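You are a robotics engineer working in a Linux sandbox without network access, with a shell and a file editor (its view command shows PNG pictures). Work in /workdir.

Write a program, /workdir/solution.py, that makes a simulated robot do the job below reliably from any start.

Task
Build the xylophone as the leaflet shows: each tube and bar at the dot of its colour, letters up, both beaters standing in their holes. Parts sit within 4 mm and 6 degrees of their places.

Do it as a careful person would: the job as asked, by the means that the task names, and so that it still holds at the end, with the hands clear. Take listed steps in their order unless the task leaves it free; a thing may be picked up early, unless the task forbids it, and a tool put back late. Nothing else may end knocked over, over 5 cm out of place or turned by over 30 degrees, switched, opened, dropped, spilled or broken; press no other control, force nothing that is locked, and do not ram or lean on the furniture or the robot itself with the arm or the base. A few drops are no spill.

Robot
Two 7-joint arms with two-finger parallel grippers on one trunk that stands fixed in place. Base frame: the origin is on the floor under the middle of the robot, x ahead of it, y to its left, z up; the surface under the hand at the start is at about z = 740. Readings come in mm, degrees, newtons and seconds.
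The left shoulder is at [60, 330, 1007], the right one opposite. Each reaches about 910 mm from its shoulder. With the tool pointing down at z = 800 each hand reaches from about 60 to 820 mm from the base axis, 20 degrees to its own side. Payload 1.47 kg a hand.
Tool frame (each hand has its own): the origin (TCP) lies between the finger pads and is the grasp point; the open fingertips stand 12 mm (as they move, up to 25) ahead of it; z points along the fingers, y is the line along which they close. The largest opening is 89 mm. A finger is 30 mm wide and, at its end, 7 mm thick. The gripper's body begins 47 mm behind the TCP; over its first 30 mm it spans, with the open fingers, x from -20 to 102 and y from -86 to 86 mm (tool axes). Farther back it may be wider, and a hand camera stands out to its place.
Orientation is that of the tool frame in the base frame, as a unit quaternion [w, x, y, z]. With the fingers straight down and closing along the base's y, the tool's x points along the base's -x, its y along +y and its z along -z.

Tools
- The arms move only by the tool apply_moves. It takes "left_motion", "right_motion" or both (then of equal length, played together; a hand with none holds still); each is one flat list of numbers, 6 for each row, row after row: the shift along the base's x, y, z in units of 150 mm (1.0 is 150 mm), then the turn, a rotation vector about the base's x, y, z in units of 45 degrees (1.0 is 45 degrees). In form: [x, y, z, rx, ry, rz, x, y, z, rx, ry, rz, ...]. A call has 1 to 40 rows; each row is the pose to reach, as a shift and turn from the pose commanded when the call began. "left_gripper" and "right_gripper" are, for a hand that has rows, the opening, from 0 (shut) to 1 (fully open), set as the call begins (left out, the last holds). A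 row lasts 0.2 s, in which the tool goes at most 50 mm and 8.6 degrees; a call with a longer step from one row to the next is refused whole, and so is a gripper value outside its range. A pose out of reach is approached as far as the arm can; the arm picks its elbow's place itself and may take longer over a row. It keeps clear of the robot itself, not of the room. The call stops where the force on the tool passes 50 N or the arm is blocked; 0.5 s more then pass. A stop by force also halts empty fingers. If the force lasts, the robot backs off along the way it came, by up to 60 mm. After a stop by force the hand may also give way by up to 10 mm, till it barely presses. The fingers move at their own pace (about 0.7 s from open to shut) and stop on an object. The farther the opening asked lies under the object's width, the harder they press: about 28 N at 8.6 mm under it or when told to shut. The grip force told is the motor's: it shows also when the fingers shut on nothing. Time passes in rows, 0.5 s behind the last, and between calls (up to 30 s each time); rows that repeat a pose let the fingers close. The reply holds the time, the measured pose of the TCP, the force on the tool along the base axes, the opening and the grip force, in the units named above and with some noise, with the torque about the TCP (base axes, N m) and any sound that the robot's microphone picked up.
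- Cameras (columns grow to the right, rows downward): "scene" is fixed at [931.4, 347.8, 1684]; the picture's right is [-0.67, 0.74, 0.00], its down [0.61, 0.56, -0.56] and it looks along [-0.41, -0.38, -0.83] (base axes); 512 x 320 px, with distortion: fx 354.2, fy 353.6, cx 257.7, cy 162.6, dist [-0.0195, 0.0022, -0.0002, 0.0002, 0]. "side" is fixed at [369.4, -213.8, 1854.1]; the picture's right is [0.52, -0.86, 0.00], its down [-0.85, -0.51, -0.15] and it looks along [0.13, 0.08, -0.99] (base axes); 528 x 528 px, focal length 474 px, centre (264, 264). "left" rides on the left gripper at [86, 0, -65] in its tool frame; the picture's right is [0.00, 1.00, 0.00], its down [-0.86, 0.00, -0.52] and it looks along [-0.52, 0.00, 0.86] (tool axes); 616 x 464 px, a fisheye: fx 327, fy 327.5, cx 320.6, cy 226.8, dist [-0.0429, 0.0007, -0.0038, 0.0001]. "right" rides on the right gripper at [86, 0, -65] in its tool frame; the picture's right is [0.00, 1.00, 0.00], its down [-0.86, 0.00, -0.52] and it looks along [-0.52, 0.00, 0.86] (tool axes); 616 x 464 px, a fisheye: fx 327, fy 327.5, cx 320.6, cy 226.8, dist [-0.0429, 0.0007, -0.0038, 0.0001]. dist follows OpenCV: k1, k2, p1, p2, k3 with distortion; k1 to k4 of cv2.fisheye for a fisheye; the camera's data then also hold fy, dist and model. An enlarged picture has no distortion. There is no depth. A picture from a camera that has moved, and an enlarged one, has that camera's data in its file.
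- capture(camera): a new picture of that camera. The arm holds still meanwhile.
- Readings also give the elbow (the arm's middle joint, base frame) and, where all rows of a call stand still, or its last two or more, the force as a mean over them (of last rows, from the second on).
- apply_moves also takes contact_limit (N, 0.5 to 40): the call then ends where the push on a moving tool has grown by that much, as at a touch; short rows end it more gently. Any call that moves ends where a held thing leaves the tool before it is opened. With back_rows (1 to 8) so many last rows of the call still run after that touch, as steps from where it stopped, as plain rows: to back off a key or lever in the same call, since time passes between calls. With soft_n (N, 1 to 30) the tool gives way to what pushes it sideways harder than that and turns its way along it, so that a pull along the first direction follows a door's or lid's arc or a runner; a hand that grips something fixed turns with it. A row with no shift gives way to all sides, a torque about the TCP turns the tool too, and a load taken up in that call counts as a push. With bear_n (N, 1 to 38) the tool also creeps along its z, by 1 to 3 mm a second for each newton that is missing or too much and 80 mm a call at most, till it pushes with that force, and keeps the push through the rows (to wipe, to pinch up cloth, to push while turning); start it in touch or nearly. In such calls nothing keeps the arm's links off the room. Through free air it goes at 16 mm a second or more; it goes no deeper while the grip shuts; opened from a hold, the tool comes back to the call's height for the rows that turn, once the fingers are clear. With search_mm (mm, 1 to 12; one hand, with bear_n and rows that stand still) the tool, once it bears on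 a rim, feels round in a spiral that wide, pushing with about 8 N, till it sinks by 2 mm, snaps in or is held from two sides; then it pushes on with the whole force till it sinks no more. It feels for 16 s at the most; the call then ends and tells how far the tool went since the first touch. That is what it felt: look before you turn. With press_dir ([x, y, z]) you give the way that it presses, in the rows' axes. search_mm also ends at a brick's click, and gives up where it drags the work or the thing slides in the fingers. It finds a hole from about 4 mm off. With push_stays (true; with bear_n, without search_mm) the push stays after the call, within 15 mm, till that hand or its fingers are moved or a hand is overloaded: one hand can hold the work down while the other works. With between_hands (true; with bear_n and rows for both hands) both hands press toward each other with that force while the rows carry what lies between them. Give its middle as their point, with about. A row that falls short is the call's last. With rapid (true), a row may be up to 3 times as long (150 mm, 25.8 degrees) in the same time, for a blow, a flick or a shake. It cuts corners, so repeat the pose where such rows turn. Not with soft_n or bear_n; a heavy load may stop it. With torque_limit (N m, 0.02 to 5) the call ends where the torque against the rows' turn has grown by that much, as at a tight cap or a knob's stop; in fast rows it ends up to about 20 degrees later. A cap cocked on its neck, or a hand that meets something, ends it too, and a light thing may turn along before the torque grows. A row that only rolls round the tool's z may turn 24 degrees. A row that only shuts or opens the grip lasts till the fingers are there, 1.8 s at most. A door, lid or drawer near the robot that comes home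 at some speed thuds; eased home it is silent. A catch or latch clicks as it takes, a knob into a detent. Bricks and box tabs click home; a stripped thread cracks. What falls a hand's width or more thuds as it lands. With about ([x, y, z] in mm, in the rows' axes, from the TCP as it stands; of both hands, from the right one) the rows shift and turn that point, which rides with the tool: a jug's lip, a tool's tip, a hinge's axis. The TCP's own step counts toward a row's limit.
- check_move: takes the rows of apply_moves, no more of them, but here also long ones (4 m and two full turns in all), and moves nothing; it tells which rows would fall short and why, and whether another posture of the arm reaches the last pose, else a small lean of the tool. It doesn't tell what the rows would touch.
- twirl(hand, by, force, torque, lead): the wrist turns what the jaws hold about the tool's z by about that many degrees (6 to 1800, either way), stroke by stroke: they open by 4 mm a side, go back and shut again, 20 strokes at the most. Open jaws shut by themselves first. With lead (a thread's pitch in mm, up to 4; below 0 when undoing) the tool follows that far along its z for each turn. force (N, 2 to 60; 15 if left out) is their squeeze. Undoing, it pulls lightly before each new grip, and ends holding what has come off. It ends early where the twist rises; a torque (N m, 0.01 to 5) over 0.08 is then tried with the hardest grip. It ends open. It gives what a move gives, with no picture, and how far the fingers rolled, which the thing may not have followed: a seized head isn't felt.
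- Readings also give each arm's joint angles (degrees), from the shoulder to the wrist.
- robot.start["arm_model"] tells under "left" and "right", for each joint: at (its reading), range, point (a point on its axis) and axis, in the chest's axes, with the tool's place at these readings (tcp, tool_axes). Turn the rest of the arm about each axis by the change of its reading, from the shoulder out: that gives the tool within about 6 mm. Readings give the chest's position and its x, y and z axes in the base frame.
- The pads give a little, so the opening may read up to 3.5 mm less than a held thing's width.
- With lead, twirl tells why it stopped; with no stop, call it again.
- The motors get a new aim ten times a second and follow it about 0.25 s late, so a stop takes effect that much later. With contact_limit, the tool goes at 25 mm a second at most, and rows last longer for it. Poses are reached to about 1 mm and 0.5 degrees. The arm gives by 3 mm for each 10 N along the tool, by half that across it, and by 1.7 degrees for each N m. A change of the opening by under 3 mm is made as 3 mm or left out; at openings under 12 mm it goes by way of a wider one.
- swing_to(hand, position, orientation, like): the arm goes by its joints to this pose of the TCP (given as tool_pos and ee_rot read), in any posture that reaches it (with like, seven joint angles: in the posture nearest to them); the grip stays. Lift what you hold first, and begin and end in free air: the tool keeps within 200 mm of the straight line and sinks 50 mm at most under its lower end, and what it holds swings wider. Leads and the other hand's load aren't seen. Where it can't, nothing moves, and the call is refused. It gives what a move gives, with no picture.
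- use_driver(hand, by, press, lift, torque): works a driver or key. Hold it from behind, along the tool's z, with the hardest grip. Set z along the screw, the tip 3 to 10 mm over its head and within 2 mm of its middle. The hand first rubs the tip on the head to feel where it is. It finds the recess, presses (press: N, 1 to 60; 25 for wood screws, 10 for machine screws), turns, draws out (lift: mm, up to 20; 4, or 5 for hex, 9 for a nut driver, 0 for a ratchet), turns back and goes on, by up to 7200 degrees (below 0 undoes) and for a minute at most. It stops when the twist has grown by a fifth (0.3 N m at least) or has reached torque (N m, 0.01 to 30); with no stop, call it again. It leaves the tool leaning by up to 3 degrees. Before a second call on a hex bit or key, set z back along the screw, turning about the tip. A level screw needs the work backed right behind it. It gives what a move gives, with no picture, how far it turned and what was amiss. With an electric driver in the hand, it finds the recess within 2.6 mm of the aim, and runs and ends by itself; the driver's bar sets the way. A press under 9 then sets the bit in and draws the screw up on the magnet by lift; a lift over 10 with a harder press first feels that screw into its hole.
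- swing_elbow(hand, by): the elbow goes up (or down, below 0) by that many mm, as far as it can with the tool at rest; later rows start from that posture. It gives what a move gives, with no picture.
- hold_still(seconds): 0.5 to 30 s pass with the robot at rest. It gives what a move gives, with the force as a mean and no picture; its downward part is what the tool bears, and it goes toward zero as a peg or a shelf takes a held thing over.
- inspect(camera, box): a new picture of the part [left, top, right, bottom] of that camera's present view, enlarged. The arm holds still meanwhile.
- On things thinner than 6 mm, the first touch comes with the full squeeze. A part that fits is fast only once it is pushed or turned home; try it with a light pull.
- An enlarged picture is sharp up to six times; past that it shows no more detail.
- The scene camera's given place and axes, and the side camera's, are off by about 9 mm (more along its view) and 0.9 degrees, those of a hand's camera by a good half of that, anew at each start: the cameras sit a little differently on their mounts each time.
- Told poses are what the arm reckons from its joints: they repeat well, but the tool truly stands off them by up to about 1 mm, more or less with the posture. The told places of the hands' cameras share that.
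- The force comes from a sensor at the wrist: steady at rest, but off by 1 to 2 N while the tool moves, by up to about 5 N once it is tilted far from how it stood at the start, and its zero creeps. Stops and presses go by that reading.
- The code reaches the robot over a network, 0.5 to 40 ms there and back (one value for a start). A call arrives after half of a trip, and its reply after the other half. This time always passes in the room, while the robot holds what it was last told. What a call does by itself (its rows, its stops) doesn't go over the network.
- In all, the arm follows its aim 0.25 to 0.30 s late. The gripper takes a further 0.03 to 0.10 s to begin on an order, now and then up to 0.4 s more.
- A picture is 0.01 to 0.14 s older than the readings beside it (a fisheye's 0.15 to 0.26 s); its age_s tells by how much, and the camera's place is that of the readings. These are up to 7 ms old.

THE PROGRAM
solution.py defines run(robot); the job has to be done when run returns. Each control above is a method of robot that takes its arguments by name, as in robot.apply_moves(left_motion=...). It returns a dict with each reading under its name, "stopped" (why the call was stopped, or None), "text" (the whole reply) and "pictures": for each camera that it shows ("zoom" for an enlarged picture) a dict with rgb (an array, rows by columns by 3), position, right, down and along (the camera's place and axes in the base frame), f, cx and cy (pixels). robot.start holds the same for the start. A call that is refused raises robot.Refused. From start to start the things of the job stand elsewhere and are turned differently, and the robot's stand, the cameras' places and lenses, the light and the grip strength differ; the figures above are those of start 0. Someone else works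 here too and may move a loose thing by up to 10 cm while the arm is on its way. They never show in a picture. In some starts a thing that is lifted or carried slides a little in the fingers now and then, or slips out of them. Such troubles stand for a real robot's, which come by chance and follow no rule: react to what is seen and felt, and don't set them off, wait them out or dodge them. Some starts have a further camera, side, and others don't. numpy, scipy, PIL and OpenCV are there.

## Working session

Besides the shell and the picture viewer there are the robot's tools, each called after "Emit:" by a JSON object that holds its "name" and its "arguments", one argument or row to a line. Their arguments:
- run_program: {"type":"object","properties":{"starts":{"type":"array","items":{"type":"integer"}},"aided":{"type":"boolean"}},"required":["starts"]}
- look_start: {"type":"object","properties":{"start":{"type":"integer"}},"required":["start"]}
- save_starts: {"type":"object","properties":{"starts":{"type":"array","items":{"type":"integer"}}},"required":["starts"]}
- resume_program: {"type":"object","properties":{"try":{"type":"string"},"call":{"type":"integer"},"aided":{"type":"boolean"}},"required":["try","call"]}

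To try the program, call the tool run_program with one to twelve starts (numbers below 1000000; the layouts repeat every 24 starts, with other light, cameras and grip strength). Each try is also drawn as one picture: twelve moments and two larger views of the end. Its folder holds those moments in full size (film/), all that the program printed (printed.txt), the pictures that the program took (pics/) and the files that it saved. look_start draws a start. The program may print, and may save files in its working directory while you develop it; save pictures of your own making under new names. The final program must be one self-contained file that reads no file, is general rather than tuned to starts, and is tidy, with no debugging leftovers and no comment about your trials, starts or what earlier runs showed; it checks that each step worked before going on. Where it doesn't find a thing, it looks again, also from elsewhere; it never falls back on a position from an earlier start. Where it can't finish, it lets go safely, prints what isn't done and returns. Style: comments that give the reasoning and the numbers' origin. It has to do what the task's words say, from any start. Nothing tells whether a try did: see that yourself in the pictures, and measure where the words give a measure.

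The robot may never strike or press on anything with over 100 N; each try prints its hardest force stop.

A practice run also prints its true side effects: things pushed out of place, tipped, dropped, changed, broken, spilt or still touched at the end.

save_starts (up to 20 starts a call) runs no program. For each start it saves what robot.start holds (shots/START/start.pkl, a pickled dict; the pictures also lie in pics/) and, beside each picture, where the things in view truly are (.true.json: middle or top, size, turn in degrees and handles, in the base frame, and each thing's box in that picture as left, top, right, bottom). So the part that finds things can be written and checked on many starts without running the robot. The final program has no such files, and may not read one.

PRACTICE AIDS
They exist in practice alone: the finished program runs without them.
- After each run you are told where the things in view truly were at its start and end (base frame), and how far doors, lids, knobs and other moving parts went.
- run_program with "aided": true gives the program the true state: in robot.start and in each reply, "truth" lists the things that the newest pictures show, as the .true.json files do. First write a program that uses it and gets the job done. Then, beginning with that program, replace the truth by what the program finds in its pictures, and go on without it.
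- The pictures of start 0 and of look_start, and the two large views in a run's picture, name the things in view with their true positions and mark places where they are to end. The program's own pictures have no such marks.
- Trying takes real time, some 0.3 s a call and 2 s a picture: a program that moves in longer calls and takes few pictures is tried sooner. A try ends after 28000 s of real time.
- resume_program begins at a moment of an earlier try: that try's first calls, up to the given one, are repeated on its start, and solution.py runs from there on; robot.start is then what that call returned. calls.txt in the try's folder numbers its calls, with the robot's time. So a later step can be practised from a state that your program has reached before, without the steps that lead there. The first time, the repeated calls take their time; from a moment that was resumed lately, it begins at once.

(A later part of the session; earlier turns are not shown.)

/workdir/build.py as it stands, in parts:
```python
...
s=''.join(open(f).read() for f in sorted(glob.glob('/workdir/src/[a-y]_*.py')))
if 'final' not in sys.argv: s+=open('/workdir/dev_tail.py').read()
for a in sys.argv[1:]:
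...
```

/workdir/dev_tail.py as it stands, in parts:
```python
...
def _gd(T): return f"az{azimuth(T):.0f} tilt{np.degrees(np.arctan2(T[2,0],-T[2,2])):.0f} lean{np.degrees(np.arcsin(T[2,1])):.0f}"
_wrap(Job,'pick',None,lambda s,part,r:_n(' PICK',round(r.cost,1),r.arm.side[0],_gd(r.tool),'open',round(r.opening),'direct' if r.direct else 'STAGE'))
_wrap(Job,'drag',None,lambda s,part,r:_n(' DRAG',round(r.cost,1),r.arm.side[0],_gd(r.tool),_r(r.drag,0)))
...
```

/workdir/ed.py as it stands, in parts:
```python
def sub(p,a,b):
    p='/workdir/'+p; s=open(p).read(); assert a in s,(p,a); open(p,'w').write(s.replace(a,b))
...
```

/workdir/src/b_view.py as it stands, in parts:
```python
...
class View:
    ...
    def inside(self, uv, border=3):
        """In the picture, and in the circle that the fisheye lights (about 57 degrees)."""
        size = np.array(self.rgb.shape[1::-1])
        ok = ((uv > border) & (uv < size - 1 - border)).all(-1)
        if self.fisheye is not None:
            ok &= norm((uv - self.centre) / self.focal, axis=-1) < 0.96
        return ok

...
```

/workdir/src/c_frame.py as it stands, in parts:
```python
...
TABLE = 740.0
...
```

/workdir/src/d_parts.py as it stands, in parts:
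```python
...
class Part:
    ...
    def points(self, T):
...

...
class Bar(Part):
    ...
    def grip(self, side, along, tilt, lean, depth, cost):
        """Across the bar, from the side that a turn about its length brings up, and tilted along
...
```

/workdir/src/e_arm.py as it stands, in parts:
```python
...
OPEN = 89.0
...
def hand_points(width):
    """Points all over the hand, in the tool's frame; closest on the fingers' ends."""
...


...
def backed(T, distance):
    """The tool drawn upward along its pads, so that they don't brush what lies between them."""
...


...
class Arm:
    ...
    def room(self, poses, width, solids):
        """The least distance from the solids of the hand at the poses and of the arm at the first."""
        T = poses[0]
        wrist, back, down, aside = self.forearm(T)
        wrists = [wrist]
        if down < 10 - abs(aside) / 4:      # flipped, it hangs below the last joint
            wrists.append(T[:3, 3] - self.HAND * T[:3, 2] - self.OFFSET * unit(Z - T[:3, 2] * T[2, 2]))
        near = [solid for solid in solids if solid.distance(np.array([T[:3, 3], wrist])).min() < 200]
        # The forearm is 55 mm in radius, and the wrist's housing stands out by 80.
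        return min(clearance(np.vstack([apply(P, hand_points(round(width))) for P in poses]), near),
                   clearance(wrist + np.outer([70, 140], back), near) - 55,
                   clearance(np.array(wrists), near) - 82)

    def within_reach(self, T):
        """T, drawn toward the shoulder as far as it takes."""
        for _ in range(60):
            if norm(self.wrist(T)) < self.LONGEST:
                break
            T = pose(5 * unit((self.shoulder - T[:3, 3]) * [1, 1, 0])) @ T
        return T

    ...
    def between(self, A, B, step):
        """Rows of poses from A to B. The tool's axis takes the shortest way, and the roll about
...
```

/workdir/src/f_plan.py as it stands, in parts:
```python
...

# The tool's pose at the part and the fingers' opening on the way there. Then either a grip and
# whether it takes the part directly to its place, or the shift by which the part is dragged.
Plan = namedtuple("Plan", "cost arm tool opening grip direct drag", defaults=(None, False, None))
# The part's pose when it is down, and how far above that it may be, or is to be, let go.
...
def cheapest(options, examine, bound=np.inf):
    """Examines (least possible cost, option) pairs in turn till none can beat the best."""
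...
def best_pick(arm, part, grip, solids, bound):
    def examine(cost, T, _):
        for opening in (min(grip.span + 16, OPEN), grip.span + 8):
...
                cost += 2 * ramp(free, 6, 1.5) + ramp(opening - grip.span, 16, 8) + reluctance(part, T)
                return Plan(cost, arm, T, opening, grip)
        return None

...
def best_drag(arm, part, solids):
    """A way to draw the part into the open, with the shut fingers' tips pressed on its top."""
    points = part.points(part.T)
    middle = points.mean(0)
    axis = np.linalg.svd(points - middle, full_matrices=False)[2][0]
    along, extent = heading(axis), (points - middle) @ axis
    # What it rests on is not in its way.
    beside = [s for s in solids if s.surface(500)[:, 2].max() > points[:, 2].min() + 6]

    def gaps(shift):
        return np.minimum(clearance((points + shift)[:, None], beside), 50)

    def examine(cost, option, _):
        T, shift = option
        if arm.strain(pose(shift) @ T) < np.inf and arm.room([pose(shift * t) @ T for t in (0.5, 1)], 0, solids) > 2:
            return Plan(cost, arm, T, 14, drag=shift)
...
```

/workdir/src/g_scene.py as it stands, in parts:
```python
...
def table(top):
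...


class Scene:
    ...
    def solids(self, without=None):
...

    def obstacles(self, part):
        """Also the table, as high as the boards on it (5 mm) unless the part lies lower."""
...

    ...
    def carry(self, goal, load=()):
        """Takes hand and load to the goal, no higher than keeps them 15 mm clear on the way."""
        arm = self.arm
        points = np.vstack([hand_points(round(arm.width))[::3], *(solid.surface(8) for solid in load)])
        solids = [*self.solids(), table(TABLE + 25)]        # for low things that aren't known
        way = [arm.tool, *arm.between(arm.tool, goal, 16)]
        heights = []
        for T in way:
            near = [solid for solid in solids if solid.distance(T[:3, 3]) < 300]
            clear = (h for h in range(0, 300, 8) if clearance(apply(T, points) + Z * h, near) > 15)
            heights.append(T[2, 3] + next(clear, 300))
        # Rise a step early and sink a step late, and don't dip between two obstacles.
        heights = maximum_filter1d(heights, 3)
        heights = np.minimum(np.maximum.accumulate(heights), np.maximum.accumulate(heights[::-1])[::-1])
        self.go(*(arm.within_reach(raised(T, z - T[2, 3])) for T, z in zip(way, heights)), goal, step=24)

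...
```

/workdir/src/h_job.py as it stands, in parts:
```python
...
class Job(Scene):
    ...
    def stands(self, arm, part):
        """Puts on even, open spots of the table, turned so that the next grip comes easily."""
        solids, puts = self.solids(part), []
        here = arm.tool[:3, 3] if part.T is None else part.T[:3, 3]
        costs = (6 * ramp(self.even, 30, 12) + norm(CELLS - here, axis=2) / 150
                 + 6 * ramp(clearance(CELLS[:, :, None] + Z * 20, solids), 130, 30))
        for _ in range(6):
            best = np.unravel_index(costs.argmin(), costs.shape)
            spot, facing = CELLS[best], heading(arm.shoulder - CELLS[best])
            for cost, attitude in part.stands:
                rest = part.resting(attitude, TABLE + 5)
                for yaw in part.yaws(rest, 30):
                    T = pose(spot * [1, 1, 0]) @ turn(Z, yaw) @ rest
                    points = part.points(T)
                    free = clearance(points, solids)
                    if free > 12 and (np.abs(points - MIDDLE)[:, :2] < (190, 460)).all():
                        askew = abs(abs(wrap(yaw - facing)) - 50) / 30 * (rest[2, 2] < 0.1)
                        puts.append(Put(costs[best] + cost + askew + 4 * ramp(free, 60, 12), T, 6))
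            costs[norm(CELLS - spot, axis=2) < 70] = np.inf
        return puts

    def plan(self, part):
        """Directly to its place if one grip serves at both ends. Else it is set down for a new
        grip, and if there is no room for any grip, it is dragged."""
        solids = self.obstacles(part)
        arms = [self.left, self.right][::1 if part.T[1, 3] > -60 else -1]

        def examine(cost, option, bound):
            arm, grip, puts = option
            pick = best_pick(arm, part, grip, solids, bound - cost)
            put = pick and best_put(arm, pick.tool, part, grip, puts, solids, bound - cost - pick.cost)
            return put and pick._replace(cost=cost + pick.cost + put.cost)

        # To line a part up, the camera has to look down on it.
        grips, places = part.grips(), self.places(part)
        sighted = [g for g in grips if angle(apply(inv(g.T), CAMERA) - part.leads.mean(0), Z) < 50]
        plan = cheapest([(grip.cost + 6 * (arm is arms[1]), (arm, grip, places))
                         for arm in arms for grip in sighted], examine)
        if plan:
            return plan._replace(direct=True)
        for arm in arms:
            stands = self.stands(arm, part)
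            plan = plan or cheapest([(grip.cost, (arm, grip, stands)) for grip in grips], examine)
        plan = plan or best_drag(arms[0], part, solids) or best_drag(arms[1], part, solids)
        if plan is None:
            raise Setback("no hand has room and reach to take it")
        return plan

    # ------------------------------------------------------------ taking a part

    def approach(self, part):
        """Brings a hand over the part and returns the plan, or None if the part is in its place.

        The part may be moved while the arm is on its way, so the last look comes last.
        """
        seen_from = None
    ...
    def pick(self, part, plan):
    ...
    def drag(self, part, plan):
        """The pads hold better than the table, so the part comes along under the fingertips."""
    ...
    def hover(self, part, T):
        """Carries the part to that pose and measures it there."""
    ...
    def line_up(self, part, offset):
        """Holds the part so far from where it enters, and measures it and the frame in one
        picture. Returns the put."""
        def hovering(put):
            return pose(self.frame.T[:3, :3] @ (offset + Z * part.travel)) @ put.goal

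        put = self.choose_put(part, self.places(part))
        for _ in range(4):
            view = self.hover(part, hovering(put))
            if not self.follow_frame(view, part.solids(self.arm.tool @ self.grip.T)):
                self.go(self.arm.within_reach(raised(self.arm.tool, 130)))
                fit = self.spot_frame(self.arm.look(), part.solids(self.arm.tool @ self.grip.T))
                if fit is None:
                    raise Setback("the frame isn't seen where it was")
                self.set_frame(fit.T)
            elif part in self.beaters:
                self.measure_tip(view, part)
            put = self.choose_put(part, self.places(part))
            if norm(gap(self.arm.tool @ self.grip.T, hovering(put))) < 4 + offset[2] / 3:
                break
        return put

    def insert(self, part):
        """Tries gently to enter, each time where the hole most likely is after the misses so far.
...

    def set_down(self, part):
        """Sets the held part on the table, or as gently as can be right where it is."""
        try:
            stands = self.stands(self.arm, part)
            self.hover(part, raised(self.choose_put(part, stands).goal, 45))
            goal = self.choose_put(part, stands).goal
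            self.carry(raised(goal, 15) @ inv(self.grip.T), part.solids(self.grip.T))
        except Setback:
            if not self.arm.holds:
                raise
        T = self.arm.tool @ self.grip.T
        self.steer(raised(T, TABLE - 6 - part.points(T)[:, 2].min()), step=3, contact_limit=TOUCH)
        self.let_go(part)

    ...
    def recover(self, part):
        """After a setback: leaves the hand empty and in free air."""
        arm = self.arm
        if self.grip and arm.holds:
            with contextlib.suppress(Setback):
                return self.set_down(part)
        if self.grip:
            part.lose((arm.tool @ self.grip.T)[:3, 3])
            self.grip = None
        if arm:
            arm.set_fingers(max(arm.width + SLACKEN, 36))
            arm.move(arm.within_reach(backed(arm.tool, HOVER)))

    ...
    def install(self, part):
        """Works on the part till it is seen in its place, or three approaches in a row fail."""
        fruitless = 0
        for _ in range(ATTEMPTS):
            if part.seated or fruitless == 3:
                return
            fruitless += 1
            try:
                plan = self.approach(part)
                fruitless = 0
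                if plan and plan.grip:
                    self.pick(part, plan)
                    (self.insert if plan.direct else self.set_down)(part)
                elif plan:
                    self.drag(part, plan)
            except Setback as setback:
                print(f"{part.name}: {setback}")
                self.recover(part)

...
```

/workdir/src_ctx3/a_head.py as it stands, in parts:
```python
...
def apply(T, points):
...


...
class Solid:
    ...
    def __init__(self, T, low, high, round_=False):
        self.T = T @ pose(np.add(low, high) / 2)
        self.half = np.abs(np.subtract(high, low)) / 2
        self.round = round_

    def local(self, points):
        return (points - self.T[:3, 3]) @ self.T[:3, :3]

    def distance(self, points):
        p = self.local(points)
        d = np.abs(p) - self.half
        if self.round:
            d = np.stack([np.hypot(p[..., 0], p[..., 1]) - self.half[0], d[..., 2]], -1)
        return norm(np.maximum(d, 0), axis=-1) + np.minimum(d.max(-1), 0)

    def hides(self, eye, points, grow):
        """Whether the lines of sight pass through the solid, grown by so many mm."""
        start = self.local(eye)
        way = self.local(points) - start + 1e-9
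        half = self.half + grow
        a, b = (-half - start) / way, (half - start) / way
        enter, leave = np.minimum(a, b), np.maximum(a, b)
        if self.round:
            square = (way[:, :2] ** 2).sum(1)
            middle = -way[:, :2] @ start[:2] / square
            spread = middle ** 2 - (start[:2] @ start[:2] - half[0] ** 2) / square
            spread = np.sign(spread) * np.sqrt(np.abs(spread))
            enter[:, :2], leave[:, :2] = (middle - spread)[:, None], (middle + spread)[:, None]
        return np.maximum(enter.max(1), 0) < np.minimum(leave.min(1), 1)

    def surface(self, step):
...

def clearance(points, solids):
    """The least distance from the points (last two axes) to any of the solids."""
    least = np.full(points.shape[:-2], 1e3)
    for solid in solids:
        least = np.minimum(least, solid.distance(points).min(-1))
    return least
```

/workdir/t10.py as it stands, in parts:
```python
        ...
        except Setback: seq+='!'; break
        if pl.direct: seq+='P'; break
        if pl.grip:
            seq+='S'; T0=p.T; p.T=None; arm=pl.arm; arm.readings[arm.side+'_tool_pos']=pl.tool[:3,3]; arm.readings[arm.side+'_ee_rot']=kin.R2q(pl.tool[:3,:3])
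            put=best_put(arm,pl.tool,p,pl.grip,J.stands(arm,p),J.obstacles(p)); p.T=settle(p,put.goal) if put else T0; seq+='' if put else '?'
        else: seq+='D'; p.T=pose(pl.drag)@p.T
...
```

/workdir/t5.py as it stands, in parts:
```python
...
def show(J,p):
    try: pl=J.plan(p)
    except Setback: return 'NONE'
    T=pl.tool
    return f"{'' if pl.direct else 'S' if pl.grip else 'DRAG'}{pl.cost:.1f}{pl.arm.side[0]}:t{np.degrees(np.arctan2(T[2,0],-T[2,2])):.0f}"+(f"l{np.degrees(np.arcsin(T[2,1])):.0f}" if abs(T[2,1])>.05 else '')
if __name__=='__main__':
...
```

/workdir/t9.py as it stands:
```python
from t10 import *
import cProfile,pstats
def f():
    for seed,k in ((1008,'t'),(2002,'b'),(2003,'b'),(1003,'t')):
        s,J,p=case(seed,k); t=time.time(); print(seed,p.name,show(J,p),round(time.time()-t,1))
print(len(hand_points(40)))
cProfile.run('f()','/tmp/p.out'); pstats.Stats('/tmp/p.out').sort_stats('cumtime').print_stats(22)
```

```bash
cd /workdir && export OMP_NUM_THREADS=1; python3 - <<'E'
from ed import *
between('src/a_head.py','    def distance(self, points):','    def hides(','''    def distance(self, points):
        """Below 0 for points inside."""
        x, y, z = np.tensordot(self.T[:3, :3].T, points - self.T[:3, 3], (1, -1))
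        a = (np.sqrt(x * x + y * y) if self.round else np.abs(x)) - self.half[0]
        b = np.minimum(a, 0) if self.round else np.abs(y) - self.half[1]
        c = np.abs(z) - self.half[2]
        outside = np.sqrt(np.maximum(a, 0) ** 2 + np.maximum(b, 0) ** 2 + np.maximum(c, 0) ** 2)
        return outside + np.minimum(np.maximum(np.maximum(a, b), c), 0)

''')
between('src/a_head.py','def clearance(',None,'''def clearance(points, solids, enough=100.0):
    """The least distance from the points (last two axes) to any of the solids, up to enough."""
    least = np.full(points.shape[:-2], float(enough))
    flat = points.reshape(-1, 3).T.copy()
    low, high = flat.min(1) - enough, flat.max(1) + enough
    for solid in solids:
        if (solid.low < high).all() and (solid.high > low).all():
            least = np.minimum(least, solid.distance(points).min(-1))
    return least
''')
sub('src/a_head.py','''        self.round = round_

    def local(self, points):
        return (points - self.T[:3, 3]) @ self.T[:3, :3]
''','''        self.round = round_
        extent = np.abs(self.T[:3, :3]) @ self.half
        self.low, self.high = self.T[:3, 3] - extent, self.T[:3, 3] + extent

    def local(self, points):
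        return (points - self.T[:3, 3]) @ self.T[:3, :3]
''')
between('src/e_arm.py','        near = [solid for solid in solids if solid.distance(np.array([T[:3, 3], wrist]))','    def within_reach(','''        hand = np.vstack([apply(P, hand_points(round(width))) for P in poses])
        # The forearm is 55 mm in radius, and the wrist's housing stands out by 80.
        return min(clearance(hand, solids, 30), clearance(wrist + np.outer([70, 140], back), solids) - 55,
                   clearance(np.array(wrists), solids, 112) - 82)

''')
sub('src/f_plan.py',"s.surface(500)[:, 2].max() >","s.high[2] >")
sub('src/f_plan.py',"np.minimum(clearance((points + shift)[:, None], beside), 50)","clearance((points + shift)[:, None], beside, 50)")
sub('src/h_job.py',"solids), 130, 30))","solids, 130), 130, 30))")
sub('src/g_scene.py',"""            near = [solid for solid in solids if solid.distance(T[:3, 3]) < 300]
            clear = (h for h in range(0, 300, 8) if clearance(apply(T, points) + Z * h, near) > 15)""","""            clear = (h for h in range(0, 300, 8) if clearance(apply(T, points) + Z * h, solids, 20) > 15)""")
sub('src/f_plan.py',"""        for opening in (min(grip.span + 16, OPEN), grip.span + 8):
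            free = arm.room([backed(T, d) for d in (0, 18, 40, 80)], opening, solids)
            if free > 1.5 and arm.room([T], grip.span, solids) > 0.5:""","""        if arm.room([T], grip.span, solids) < 0.5:
            return None
        for opening in (min(grip.span + 16, OPEN), grip.span + 8):
            free = arm.room([backed(T, d) for d in (0, 18, 40, 80)], opening, solids)
            if free > 1.5:""")
sub('src/e_arm.py',"The least distance from the solids of the hand at the poses and of the arm at the first.","The least distance, up to 30, of the hand at these poses and of the arm from the solids.")
E
python3 t9.py | cut -c1-140 | head -28
```

```text
1496
1008 orange tube DRAG0.3l:t0 2.2
2002 red bar DRAG11.3r:t0 4.9
2003 purple bar S21.6r:t31 2.8
1003 orange tube DRAG3.3l:t-20 3.0
Sat Dec 26 15:32:59 2026    /tmp/p.out

         10934851 function calls (10932059 primitive calls) in 13.090 seconds

   Ordered by: cumulative time
   List reduced from 325 to 22 due to restriction <22>

   ncalls  tottime  percall  cumtime  percall filename:lineno(function)
        1    0.000    0.000   13.091   13.091 {built-in method builtins.exec}
        1    0.000    0.000   13.091   13.091 <string>:1(<module>)
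        1    0.001    0.001   13.090   13.090 /workdir/t9.py:3(f)
        4    0.001    0.000   12.916    3.229 /workdir/t5.py:20(show)
        4    0.005    0.001   12.915    3.229 /workdir/src/h_job.py:44(plan)
     4888    0.077    0.000    7.283    0.001 /workdir/src/e_arm.py:124(room)
  2794/14    0.009    0.000    7.229    0.516 /workdir/src/f_plan.py:16(cheapest)
     2775    0.007    0.000    7.216    0.003 /workdir/src/h_job.py:50(examine)
    17349    1.018    0.000    7.100    0.000 /workdir/src/a_head.py:139(clearance)
     2775    0.056    0.000    6.174    0.002 /workdir/src/f_plan.py:41(best_pick)
        3    0.068    0.023    4.146    1.382 /workdir/src/f_plan.py:74(best_drag)
    79096    2.691    0.000    4.098    0.000 /workdir/src/a_head.py:94(distance)
     2341    0.005    0.000    3.938    0.002 /workdir/src/f_plan.py:42(examine)
    14062    0.028    0.000    3.146    0.000 /workdir/src/f_plan.py:28(effort)
    16850    0.413    0.000    2.823    0.000 /workdir/src/e_arm.py:99(forearm)
```

```bash
cd /workdir && export OMP_NUM_THREADS=1; python3 - <<'E'
from ed import *
sub('src/f_plan.py','''# The tool's pose at the part and the fingers' opening on the way there. Then either a grip and
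# whether it takes the part directly to its place, or the shift by which the part is dragged.
Plan = namedtuple("Plan", "cost arm tool opening grip direct drag", defaults=(None, False, None))''','''# The tool's pose at the part and the fingers' opening on the way there. Then either a grip (with
# the puts on the table, if it can't go to its place directly) or the shift by which it is dragged.
Plan = namedtuple("Plan", "cost arm tool opening grip stands drag", defaults=(None, None, None))''')
sub('src/h_job.py','''        solids = self.obstacles(part)
        arms =''','''        solids, at_put = self.obstacles(part), [*self.solids(part), table(TABLE + 5)]
        arms =''')
sub('src/h_job.py',"grip, puts, solids, bound - cost - pick.cost)\n            return put and pick._replace(cost=cost + pick.cost + put.cost)","grip, puts, at_put, bound - cost - pick.cost)\n            return put and pick._replace(cost=cost + pick.cost + put.cost,\n                                         stands=None if puts is places else puts)")
between('src/h_job.py',"        if plan:\n            return plan._replace(direct=True)","        plan = plan or best_drag(arms[0]","""        for arm in arms:
            if plan is None:
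                stands = self.stands(arm, part)
                plan = cheapest([(grip.cost, (arm, grip, stands)) for grip in grips], examine)
""")
sub('src/h_job.py','''    def set_down(self, part):''','''    def set_down(self, part, stands):''')
sub('src/h_job.py','''            stands = self.stands(self.arm, part)
            self.hover(''','''            self.hover(''')
sub('src/h_job.py',"return self.set_down(part)","return self.set_down(part, self.stands(arm, part))")
sub('src/h_job.py','''                if plan and plan.grip:
                    self.pick(part, plan)
                    (self.insert if plan.direct else self.set_down)(part)
                elif plan:
                    self.drag(part, plan)
''','''                if plan is None:
                    return
                if plan.grip is None:
                    self.drag(part, plan)
                    continue
                self.pick(part, plan)
                if plan.stands:
                    self.set_down(part, plan.stands)
                else:
                    self.insert(part)
''')
sub('dev_tail.py',"'direct' if r.direct else 'STAGE'","'STAGE' if r.stands else 'direct'")
sub('t5.py',"'' if pl.direct else 'S' if pl.grip else 'DRAG'","'S' if pl.stands else '' if pl.grip else 'DRAG'")
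sub('t10.py',"if pl.direct:","if pl.grip and not pl.stands:")
sub('t10.py',"J.stands(arm,p)","pl.stands")
E
(python3 t10.py 1000 t 400 > o1.txt 2>&1 &) ; python3 t10.py 2000 bbm 400; sleep 20; cat o1.txt
```

```text
2010 beater 2 DDDDDDD 12
2017 red bar DDDSSP 4
2063 purple bar DDSSSSS 4
2068 beater 2 DDDSP 9
2098 beater 2 DDDDDDD 13
2110 red bar DDDDDDD 9
2114 beater 1 DDDDDDD 14
2118 yellow bar DDDDDSP 8
Counter({'SP': 52, 'P': 28, 'DP': 28, 'DSP': 20, 'SSP': 7, 'DDDDDDD': 4, 'DDSP': 2, 'DDDP': 2, 'DSSP': 2, 'DDDSSP': 1, 'DDP': 1, 'DDSSSSS': 1, 'DDDSP': 1, 'DDDDDSP': 1})
1004 red tube DSSSSSS 8
1023 yellow tube DDDSP 5
1034 purple tube DDDDDDD 31
1054 red tube DDDDDDD 7
1063 purple tube DDDDDDD 51
1078 purple tube DDDSP 6
1086 purple tube DDDDDDD 52
1096 purple tube DDDDDDD 38
Counter({'SP': 37, 'DSP': 23, 'P': 23, 'DDDDDDD': 5, 'DSSP': 4, 'DP': 4, 'SSP': 3, 'DDDSP': 2, 'DSSSSSS': 1, 'DDSP': 1})
```

```bash
cd /workdir && wc -l src/*.py && cat src/a_head.py src/b_view.py
```

```text
  147 src/a_head.py
  245 src/b_view.py
  102 src/c_frame.py
  381 src/d_parts.py
  209 src/e_arm.py
  108 src/f_plan.py
  256 src/g_scene.py
  324 src/h_job.py
 1772 total
"""Builds the xylophone in the leaflet's order: six tubes, six bars, two beaters.

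Everything is found with the two hand cameras, by fitting the known shapes of the parts to
the edges in a picture. Each camera's mount is first calibrated on the frame. For the tight
fits, the held part and the frame are measured in one and the same picture, so that errors of
the arm and of the camera's place cancel. Lengths are in mm, angles in degrees, and a pose is
a 4 x 4 matrix in the base frame unless said otherwise.
"""
import contextlib
import functools
import itertools
from collections import namedtuple

import cv2
import numpy as np
from scipy.ndimage import maximum_filter1d
from scipy.optimize import least_squares
from scipy.spatial.transform import Rotation

# ---------------------------------------------------------------- geometry

X, Y, Z = np.eye(3)
inv = np.linalg.inv
norm = np.linalg.norm


def pose(position=(0, 0, 0), axes=np.eye(3)):
    T = np.eye(4)
    T[:3, :3], T[:3, 3] = axes, position
    return T


def turn(axis, degrees):
    return pose(axes=Rotation.from_rotvec(np.multiply(axis, degrees), degrees=True).as_matrix())


def apply(T, points):
    return np.asarray(points, float) @ T[:3, :3].T + T[:3, 3]


def unit(v):
    return v / np.maximum(norm(v, axis=-1, keepdims=True), 1e-9)


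def nudge(T, d):
    """T shifted by d[:3] and turned about its own origin by d[3:], both in base axes."""
    return pose(T[:3, 3] + d[:3], turn(d[3:], 1)[:3, :3] @ T[:3, :3])


def gap(A, B):
    """The d for which nudge(A, d) is B."""
    rotation = Rotation.from_matrix(B[:3, :3] @ A[:3, :3].T)
    return np.r_[B[:3, 3] - A[:3, 3], rotation.as_rotvec(degrees=True)]


def raised(T, height):
    return pose(Z * height) @ T


def heading(v):
    return np.degrees(np.arctan2(v[1], v[0]))


def angle(a, b):
    return np.degrees(np.arccos(np.clip(unit(a) @ unit(b), -1, 1)))


def wrap(degrees):
    return (degrees + 180) % 360 - 180


def ramp(x, low, high):
    """0 at low, 1 at high, straight between."""
    return np.clip((x - low) / (high - low), 0, 1)


def grid(*axes):
    return np.stack(np.meshgrid(*axes, indexing="ij"), -1).reshape(-1, len(axes)).astype(float)


class Solid:
    """A box, or a cylinder along its z, that can be hit or can hide what lies behind it."""

    def __init__(self, T, low, high, round_=False):
        self.T = T @ pose(np.add(low, high) / 2)
        self.half = np.abs(np.subtract(high, low)) / 2
        self.round = round_
        extent = np.abs(self.T[:3, :3]) @ self.half
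        self.low, self.high = self.T[:3, 3] - extent, self.T[:3, 3] + extent

    def local(self, points):
        return (points - self.T[:3, 3]) @ self.T[:3, :3]

    def distance(self, points):
        """Below 0 for points inside."""
        x, y, z = np.tensordot(self.T[:3, :3].T, points - self.T[:3, 3], (1, -1))
        a = (np.sqrt(x * x + y * y) if self.round else np.abs(x)) - self.half[0]
        b = np.minimum(a, 0) if self.round else np.abs(y) - self.half[1]
        c = np.abs(z) - self.half[2]
        outside = np.sqrt(np.maximum(a, 0) ** 2 + np.maximum(b, 0) ** 2 + np.maximum(c, 0) ** 2)
        return outside + np.minimum(np.maximum(np.maximum(a, b), c), 0)

    def hides(self, eye, points, grow):
        """Whether the lines of sight pass through the solid, grown by so many mm."""
        start = self.local(eye)
        way = self.local(points) - start + 1e-9
        half = self.half + grow
        a, b = (-half - start) / way, (half - start) / way
        enter, leave = np.minimum(a, b), np.maximum(a, b)
        if self.round:
            square = (way[:, :2] ** 2).sum(1)
            middle = -way[:, :2] @ start[:2] / square
            spread = middle ** 2 - (start[:2] @ start[:2] - half[0] ** 2) / square
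            spread = np.sign(spread) * np.sqrt(np.abs(spread))
            enter[:, :2], leave[:, :2] = (middle - spread)[:, None], (middle + spread)[:, None]
        return np.maximum(enter.max(1), 0) < np.minimum(leave.min(1), 1)

    def surface(self, step):
        counts = np.ceil(2 * self.half / step).astype(int) + 1
        p = grid(*(np.linspace(-1, 1, n) for n in counts))
        p = p[np.abs(p).max(1) > 0.999]
        if self.round:
            flat = p[:, :2]
            p[:, :2] = unit(flat) * np.abs(flat).max(1, keepdims=True)
        return apply(self.T, p * self.half)


def cylinder(T, radius, z0, z1):
    return Solid(T, (-radius, -radius, z0), (radius, radius, z1), True)


def hidden(eye, points, solids, grow):
    out = np.zeros(len(points), bool)
    for solid in solids:
        out |= solid.hides(eye, points, grow)
    return out


def clearance(points, solids, enough=100.0):
    """The least distance from the points (last two axes) to any of the solids, up to enough."""
    least = np.full(points.shape[:-2], float(enough))
    flat = points.reshape(-1, 3).T.copy()
    low, high = flat.min(1) - enough, flat.max(1) + enough
    for solid in solids:
        if (solid.low < high).all() and (solid.high > low).all():
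            least = np.minimum(least, solid.distance(points).min(-1))
    return least

# ---------------------------------------------------------------- pictures

COLOURS = ("red", "orange", "yellow", "green", "blue", "purple")
# Middle and half-width of each paint's hue, and the saturation from which it begins to count
# and counts fully. Orange and yellow lie next to the wood, so they must be more saturated.
PAINT = {"red": (3, 15, 0.15, 0.35), "orange": (26, 13, 0.45, 0.62), "yellow": (51, 14, 0.22, 0.48),
         "green": (130, 40, 0.10, 0.25), "blue": (215, 20, 0.16, 0.32),
         "purple": (275, 28, 0.12, 0.28)}
# What an edge looks like on the way out: any change, brighter, darker, or the paint ends.
ANY, BRIGHTER, DARKER, PAINT_ENDS = range(4)


class View:
    """One picture of a hand camera, with the camera's corrected place."""

    def __init__(self, picture, mount, white, screens=()):
        axes = np.stack([picture["right"], picture["down"], picture["along"]], 1)
        self.told = pose(picture["position"], Rotation.from_matrix(axes).as_matrix())
        self.focal = np.array([picture["f"], picture.get("fy", picture["f"])])
        self.centre = np.array([picture["cx"], picture["cy"]])
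        self.fisheye = picture["dist"] if picture.get("model") == "fisheye" else None
        self.rgb = picture["rgb"].astype(np.float32) / 255 / np.float32(white)
        self.screens = list(screens)        # the own fingers, which hide a part of the picture
        self.maps = {"rgb": self.rgb,
                     "hsv": cv2.cvtColor(cv2.GaussianBlur(self.rgb, (0, 0), 0.8), cv2.COLOR_RGB2HSV)}
        self.set_mount(mount)

    def set_mount(self, mount):
        self.T = self.told @ nudge(np.eye(4), mount)
        self.eye = self.T[:3, 3]

    def project(self, points):
        c = (points - self.eye) @ self.T[:3, :3]
        side = np.hypot(c[..., 0], c[..., 1]) + 1e-9
        theta = np.arctan2(side, c[..., 2])
        if self.fisheye is None:
            radius = np.tan(np.minimum(theta, 1.4))
        else:
            radius = theta * np.polyval([*self.fisheye[::-1], 1], np.minimum(theta, 1.3) ** 2)
        return c[..., :2] * (radius / side)[..., None] * self.focal + self.centre

    def inside(self, uv, border=3):
        """In the picture, and in the circle that the fisheye lights (about 57 degrees)."""
        size = np.array(self.rgb.shape[1::-1])
        ok = ((uv > border) & (uv < size - 1 - border)).all(-1)
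        if self.fisheye is not None:
            ok &= norm((uv - self.centre) / self.focal, axis=-1) < 0.96
        return ok

    def sees(self, points, screens=()):
        return (self.inside(self.project(points))
                & ~hidden(self.eye, points, [*self.screens, *screens], 2.0))

    def map(self, name):
        """A picture that tells, from 0 to 1, how much each pixel looks like the named stuff."""
        if name not in self.maps:
            hue, saturation, value = cv2.split(self.map("hsv"))
            bright = value / np.percentile(value, 80)
            if name == "dark":      # grey or black, and darker than what lies round it
                against = value / (cv2.dilate(value, np.ones((61, 61))) + 0.02)
                result = ramp(against, 0.68, 0.45) * ramp(saturation * against, 0.20, 0.10)
            elif name == "uneven":  # near an edge; grain and noise stay below 0.05
                soft = np.sqrt(cv2.GaussianBlur(self.rgb, (0, 0), 1.5))
                result = ramp(cv2.morphologyEx(soft, cv2.MORPH_GRADIENT, np.ones((5, 5))).max(2), 0, 0.1)
            elif name == "wood":    # pale where the light is strong, unlike the dark floor
                result = (ramp(np.abs(hue - 38), 26, 16) * ramp(saturation, 0.06, 0.16)
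                          * ramp(bright, 0.4, 0.65))
                result = np.maximum(result, 0.7 * ramp(value, 0.90, 0.97))
            else:
                middle, width, low, high = PAINT[name]
                result = (ramp(np.abs(wrap(hue - middle)), width, width / 2)
                          * ramp(saturation, low, high) * ramp(bright, 0.08, 0.2))
                if name == "yellow":    # glare turns this paint, and no other, quite white
                    result = np.maximum(result, 0.4 * ramp(value, 0.85, 0.95) * ramp(saturation, 0.3, 0.2))
            self.maps[name] = result.astype(np.float32)
        return self.maps[name]

    def sample(self, name, uv):
        """The named map at pixels given as rows by columns by 2."""
        return cv2.remap(self.map(name), uv.astype(np.float32), None, cv2.INTER_LINEAR)

    def share(self, name, points, screens=()):
        """The mean of a map over those of the points that are in sight (0 if none is)."""
        points = points[self.sees(points, screens)]
        return float(self.sample(name, self.project(points)[None]).mean()) if len(points) else 0.0


def white_of(rgb):
    """The camera's colour cast, taken from the grey table and the white leaflet."""
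    pixels = rgb.reshape(-1, 3)[::7].astype(float)
    white = np.ones(3)
    for tolerance in (0.3, 0.15, 0.1):
        high, low = (pixels / white).max(1), (pixels / white).min(1)
        grey = pixels[(high > 60) & (high < 235) & (high - low < tolerance * high)]
        if len(grey) > 100:
            white = np.median(grey / grey.mean(1, keepdims=True), 0)
    return white


# A shape has edges, as seen from a given eye, and may have a paint. The edges are rows of:
# point, direction along the edge, direction outward, look.
Shape = namedtuple("Shape", "edges paint")


def line(a, b, outward, look, step=5.0):
    a, b = np.asarray(a, float), np.asarray(b, float)
    n = max(2, int(norm(b - a) / step))
    points = a + (b - a) * ((np.arange(n) + 0.5) / n)[:, None]
    return np.hstack([points, np.tile([*unit(b - a), *outward, look], (n, 1))])


def arc(centre, radius, look, n, middle=0.0, span=360.0):
    a = np.radians(middle + span * ((np.arange(n) + 0.5) / n - 0.5))
    outward = np.stack([np.cos(a), np.sin(a), np.zeros(n)], 1)
    return np.hstack([centre + radius * outward, np.cross(Z, outward), outward,
                      np.full((n, 1), look)])


def flanks(eye, radius, z0, z1, look, step=3.0):
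    """The two lines along which the eye sees a cylinder about the z axis end."""
    spread = np.degrees(np.arccos(min(1.0, radius / norm(eye[:2]))))
    sides = [turn(Z, heading(eye) + s * spread)[:3, 0] for s in (1, -1)]
    return np.vstack([line(radius * n + Z * z0, radius * n + Z * z1, n, look, step) for n in sides])


def placed_edges(T, edges):
    turned = edges[:, 3:9].reshape(-1, 3) @ T[:3, :3].T
    return np.hstack([apply(T, edges[:, :3]), turned.reshape(-1, 6), edges[:, 9:]])


def match_edges(view, edges, paint, reach):
    """Looks across each model edge, reach pixels each way, for the step that suits it best.

    Returns the pixels found, the directions looked in, and how clear each step is (0 to 1).
    """
    points, look = edges[:, :3], edges[:, 9:]
    uv = view.project(points)
    along = unit(view.project(points + 0.2 * edges[:, 3:6]) - uv)
    across = along[:, ::-1] * [1, -1]
    across *= np.where(((view.project(points + 0.2 * edges[:, 6:9]) - uv) * across).sum(1) < 0,
                       -1, 1)[:, None]
    steps = np.arange(-reach - 1, reach + 1.01, 0.5)
    ray = uv[:, None] + steps[None, :, None] * across[:, None]
    rgb = sum(view.sample("rgb", ray + k * along[:, None]) for k in (-1, 0, 1)) / 3
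    change = np.sqrt(rgb[:, 4:]) - np.sqrt(rgb[:, :-4])     # the root lifts edges in the shade
    ray, steps = ray[:, 2:-2], steps[2:-2]
    strength = norm(change, axis=2)
    rises = change.sum(2) > 0
    suits = np.where(look == BRIGHTER, rises, np.where(look == DARKER, ~rises, 1.0))
    if paint:
        # Glare can bleach the paint, so a step without it still counts for a little.
        drop = (view.sample(paint, ray - 2.5 * across[:, None])
                - view.sample(paint, ray + 2.5 * across[:, None]))
        suits = np.where(look == PAINT_ENDS, np.clip(0.3 + drop, 0.05, 1), suits)
    peak = np.zeros(strength.shape, bool)
    peak[:, 1:-1] = (strength[:, 1:-1] >= strength[:, :-2]) & (strength[:, 1:-1] > strength[:, 2:])
    worth = peak * suits * strength / (strength + 0.12)
    best = (worth * np.exp(-(steps / reach) ** 2)).argmax(1)
    # The root also shifts an edge toward its dark side, so its place comes from the plain values.
    rows = np.arange(len(best))
    plain = norm(rgb[:, 4:] - rgb[:, :-4], axis=2)
    near = np.clip(best[:, None] + np.arange(-2, 3), 1, len(steps) - 2)
    top = near[rows, plain[rows[:, None], near].argmax(1)]
    a, b, c = (plain[rows, top + k] for k in (-1, 0, 1))
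    offset = steps[top] + np.clip(0.25 * (a - c) / np.minimum(a - 2 * b + c, -1e-6), -0.25, 0.25)
    return uv + offset[:, None] * across, across, ramp(worth[rows, best], 0.04, 0.25)


class Fit:
    """A shape's pose, refined on the edges of one picture.

    slack holds how far the guess may be off (three shifts and three turns, along the given
    axes); reach is how far, in mm, the edges are looked for at first. support is the share of
    the visible edges that were found where the fitted shape puts them.
    """

    def __init__(self, view, shape, guess, slack, reach=4.0, screens=(), axes=np.eye(3)):
        self.view, self.T, self.support, self.count = view, guess, 0.0, 0
        prior = np.kron(np.eye(2), axes.T) / np.asarray(slack, float)[:, None]
        scale = view.focal[0] / norm(guess[:3, 3] - view.eye)
        for width in np.geomspace(max(3.0, reach * scale), 2.5, 5).round()[[0, 0, 1, 2, 2, 3, 4, 4]]:
            local = shape.edges(apply(inv(self.T), view.eye))
            local = local[view.sees(apply(self.T, local[:, :3]), screens)]
            if len(local) < 12:
                return
            self.points = local[:, :3]
            self.found, self.across, self.clear = match_edges(
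                view, placed_edges(self.T, local), shape.paint, width)
            for _ in range(3):
                self.improve(guess, prior, width / 4)
        self.count = len(local)
        self.support = float((self.clear * (np.abs(self.misfit(self.T)) < 1.2)).mean())

    def misfit(self, T):
        return ((self.view.project(apply(T, self.points)) - self.found) * self.across).sum(1)

    def improve(self, guess, prior, outlier):
        """One Gauss-Newton step. Neighbouring samples err alike, hence a whole pixel as error."""
        error = self.misfit(self.T)
        slope = np.stack([self.misfit(nudge(self.T, d)) - error for d in np.eye(6) * 0.01], 1) * 100
        weight = np.sqrt(self.clear) / (1 + (error / outlier) ** 2)
        A = np.vstack([slope * weight[:, None], prior])
        b = np.r_[error * weight, prior @ gap(guess, self.T)]
        self.T = nudge(self.T, -np.linalg.lstsq(A, b, rcond=None)[0])


def scan(view, layers, centre, radius, yaws, cell, count, screens=()):
    """Slides and turns a template over the picture, as seen from above.

    A layer is (map's name, points, weight); the points' x and y count from the thing's origin
    and their z is the height in the room. Points out of sight score a fixed 0.3, so a thing
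    that is partly hidden can still win. Returns the best places as (score, x, y, yaw).
    """
    n = int(radius / cell)
    pad = int(max(norm(points[:, :2], axis=1).max() for _, points, _ in layers) / cell) + 2
    ticks = np.arange(-n - pad, n + pad + 1) * cell
    plans, taps = {}, []
    for name, points, weight in layers:
        for point in points:
            key = (name, 3 * round(point[2] / 3))
            if key not in plans:
                plane = grid(ticks + centre[0], ticks + centre[1], [key[1]])
                uv = view.project(plane).reshape(len(ticks), -1, 2)
                seen = view.sees(plane, screens).reshape(len(ticks), -1)
                plan = np.where(seen, view.sample(name, uv), 0.3).astype(np.float32)
                plans[key] = cv2.GaussianBlur(plan, (0, 0), 0.6)
            taps.append((plans[key], point, np.float32(weight / len(points))))
    spots = np.array([point for _, point, _ in taps])
    size = 2 * n + 1
    scores = np.zeros((len(yaws), size, size), np.float32)
    for score, yaw in zip(scores, yaws):
        cells = (apply(turn(Z, yaw), spots)[:, :2] / cell).round().astype(int) + pad
        for (plan, _, weight), (i, j) in zip(taps, cells):
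            score += weight * plan[i:i + size, j:j + size]
    best = []
    for _ in range(count):
        k, i, j = np.unravel_index(scores.argmax(), scores.shape)
        best.append((float(scores[k, i, j]), centre[0] + (i - n) * cell, centre[1] + (j - n) * cell,
                     float(yaws[k])))
        near = int(15 / cell)
        alike = np.abs(wrap(np.asarray(yaws) - yaws[k])) < 25
        scores[alike, max(0, i - near):i + near + 1, max(0, j - near):j + near + 1] = -9
    return best
```

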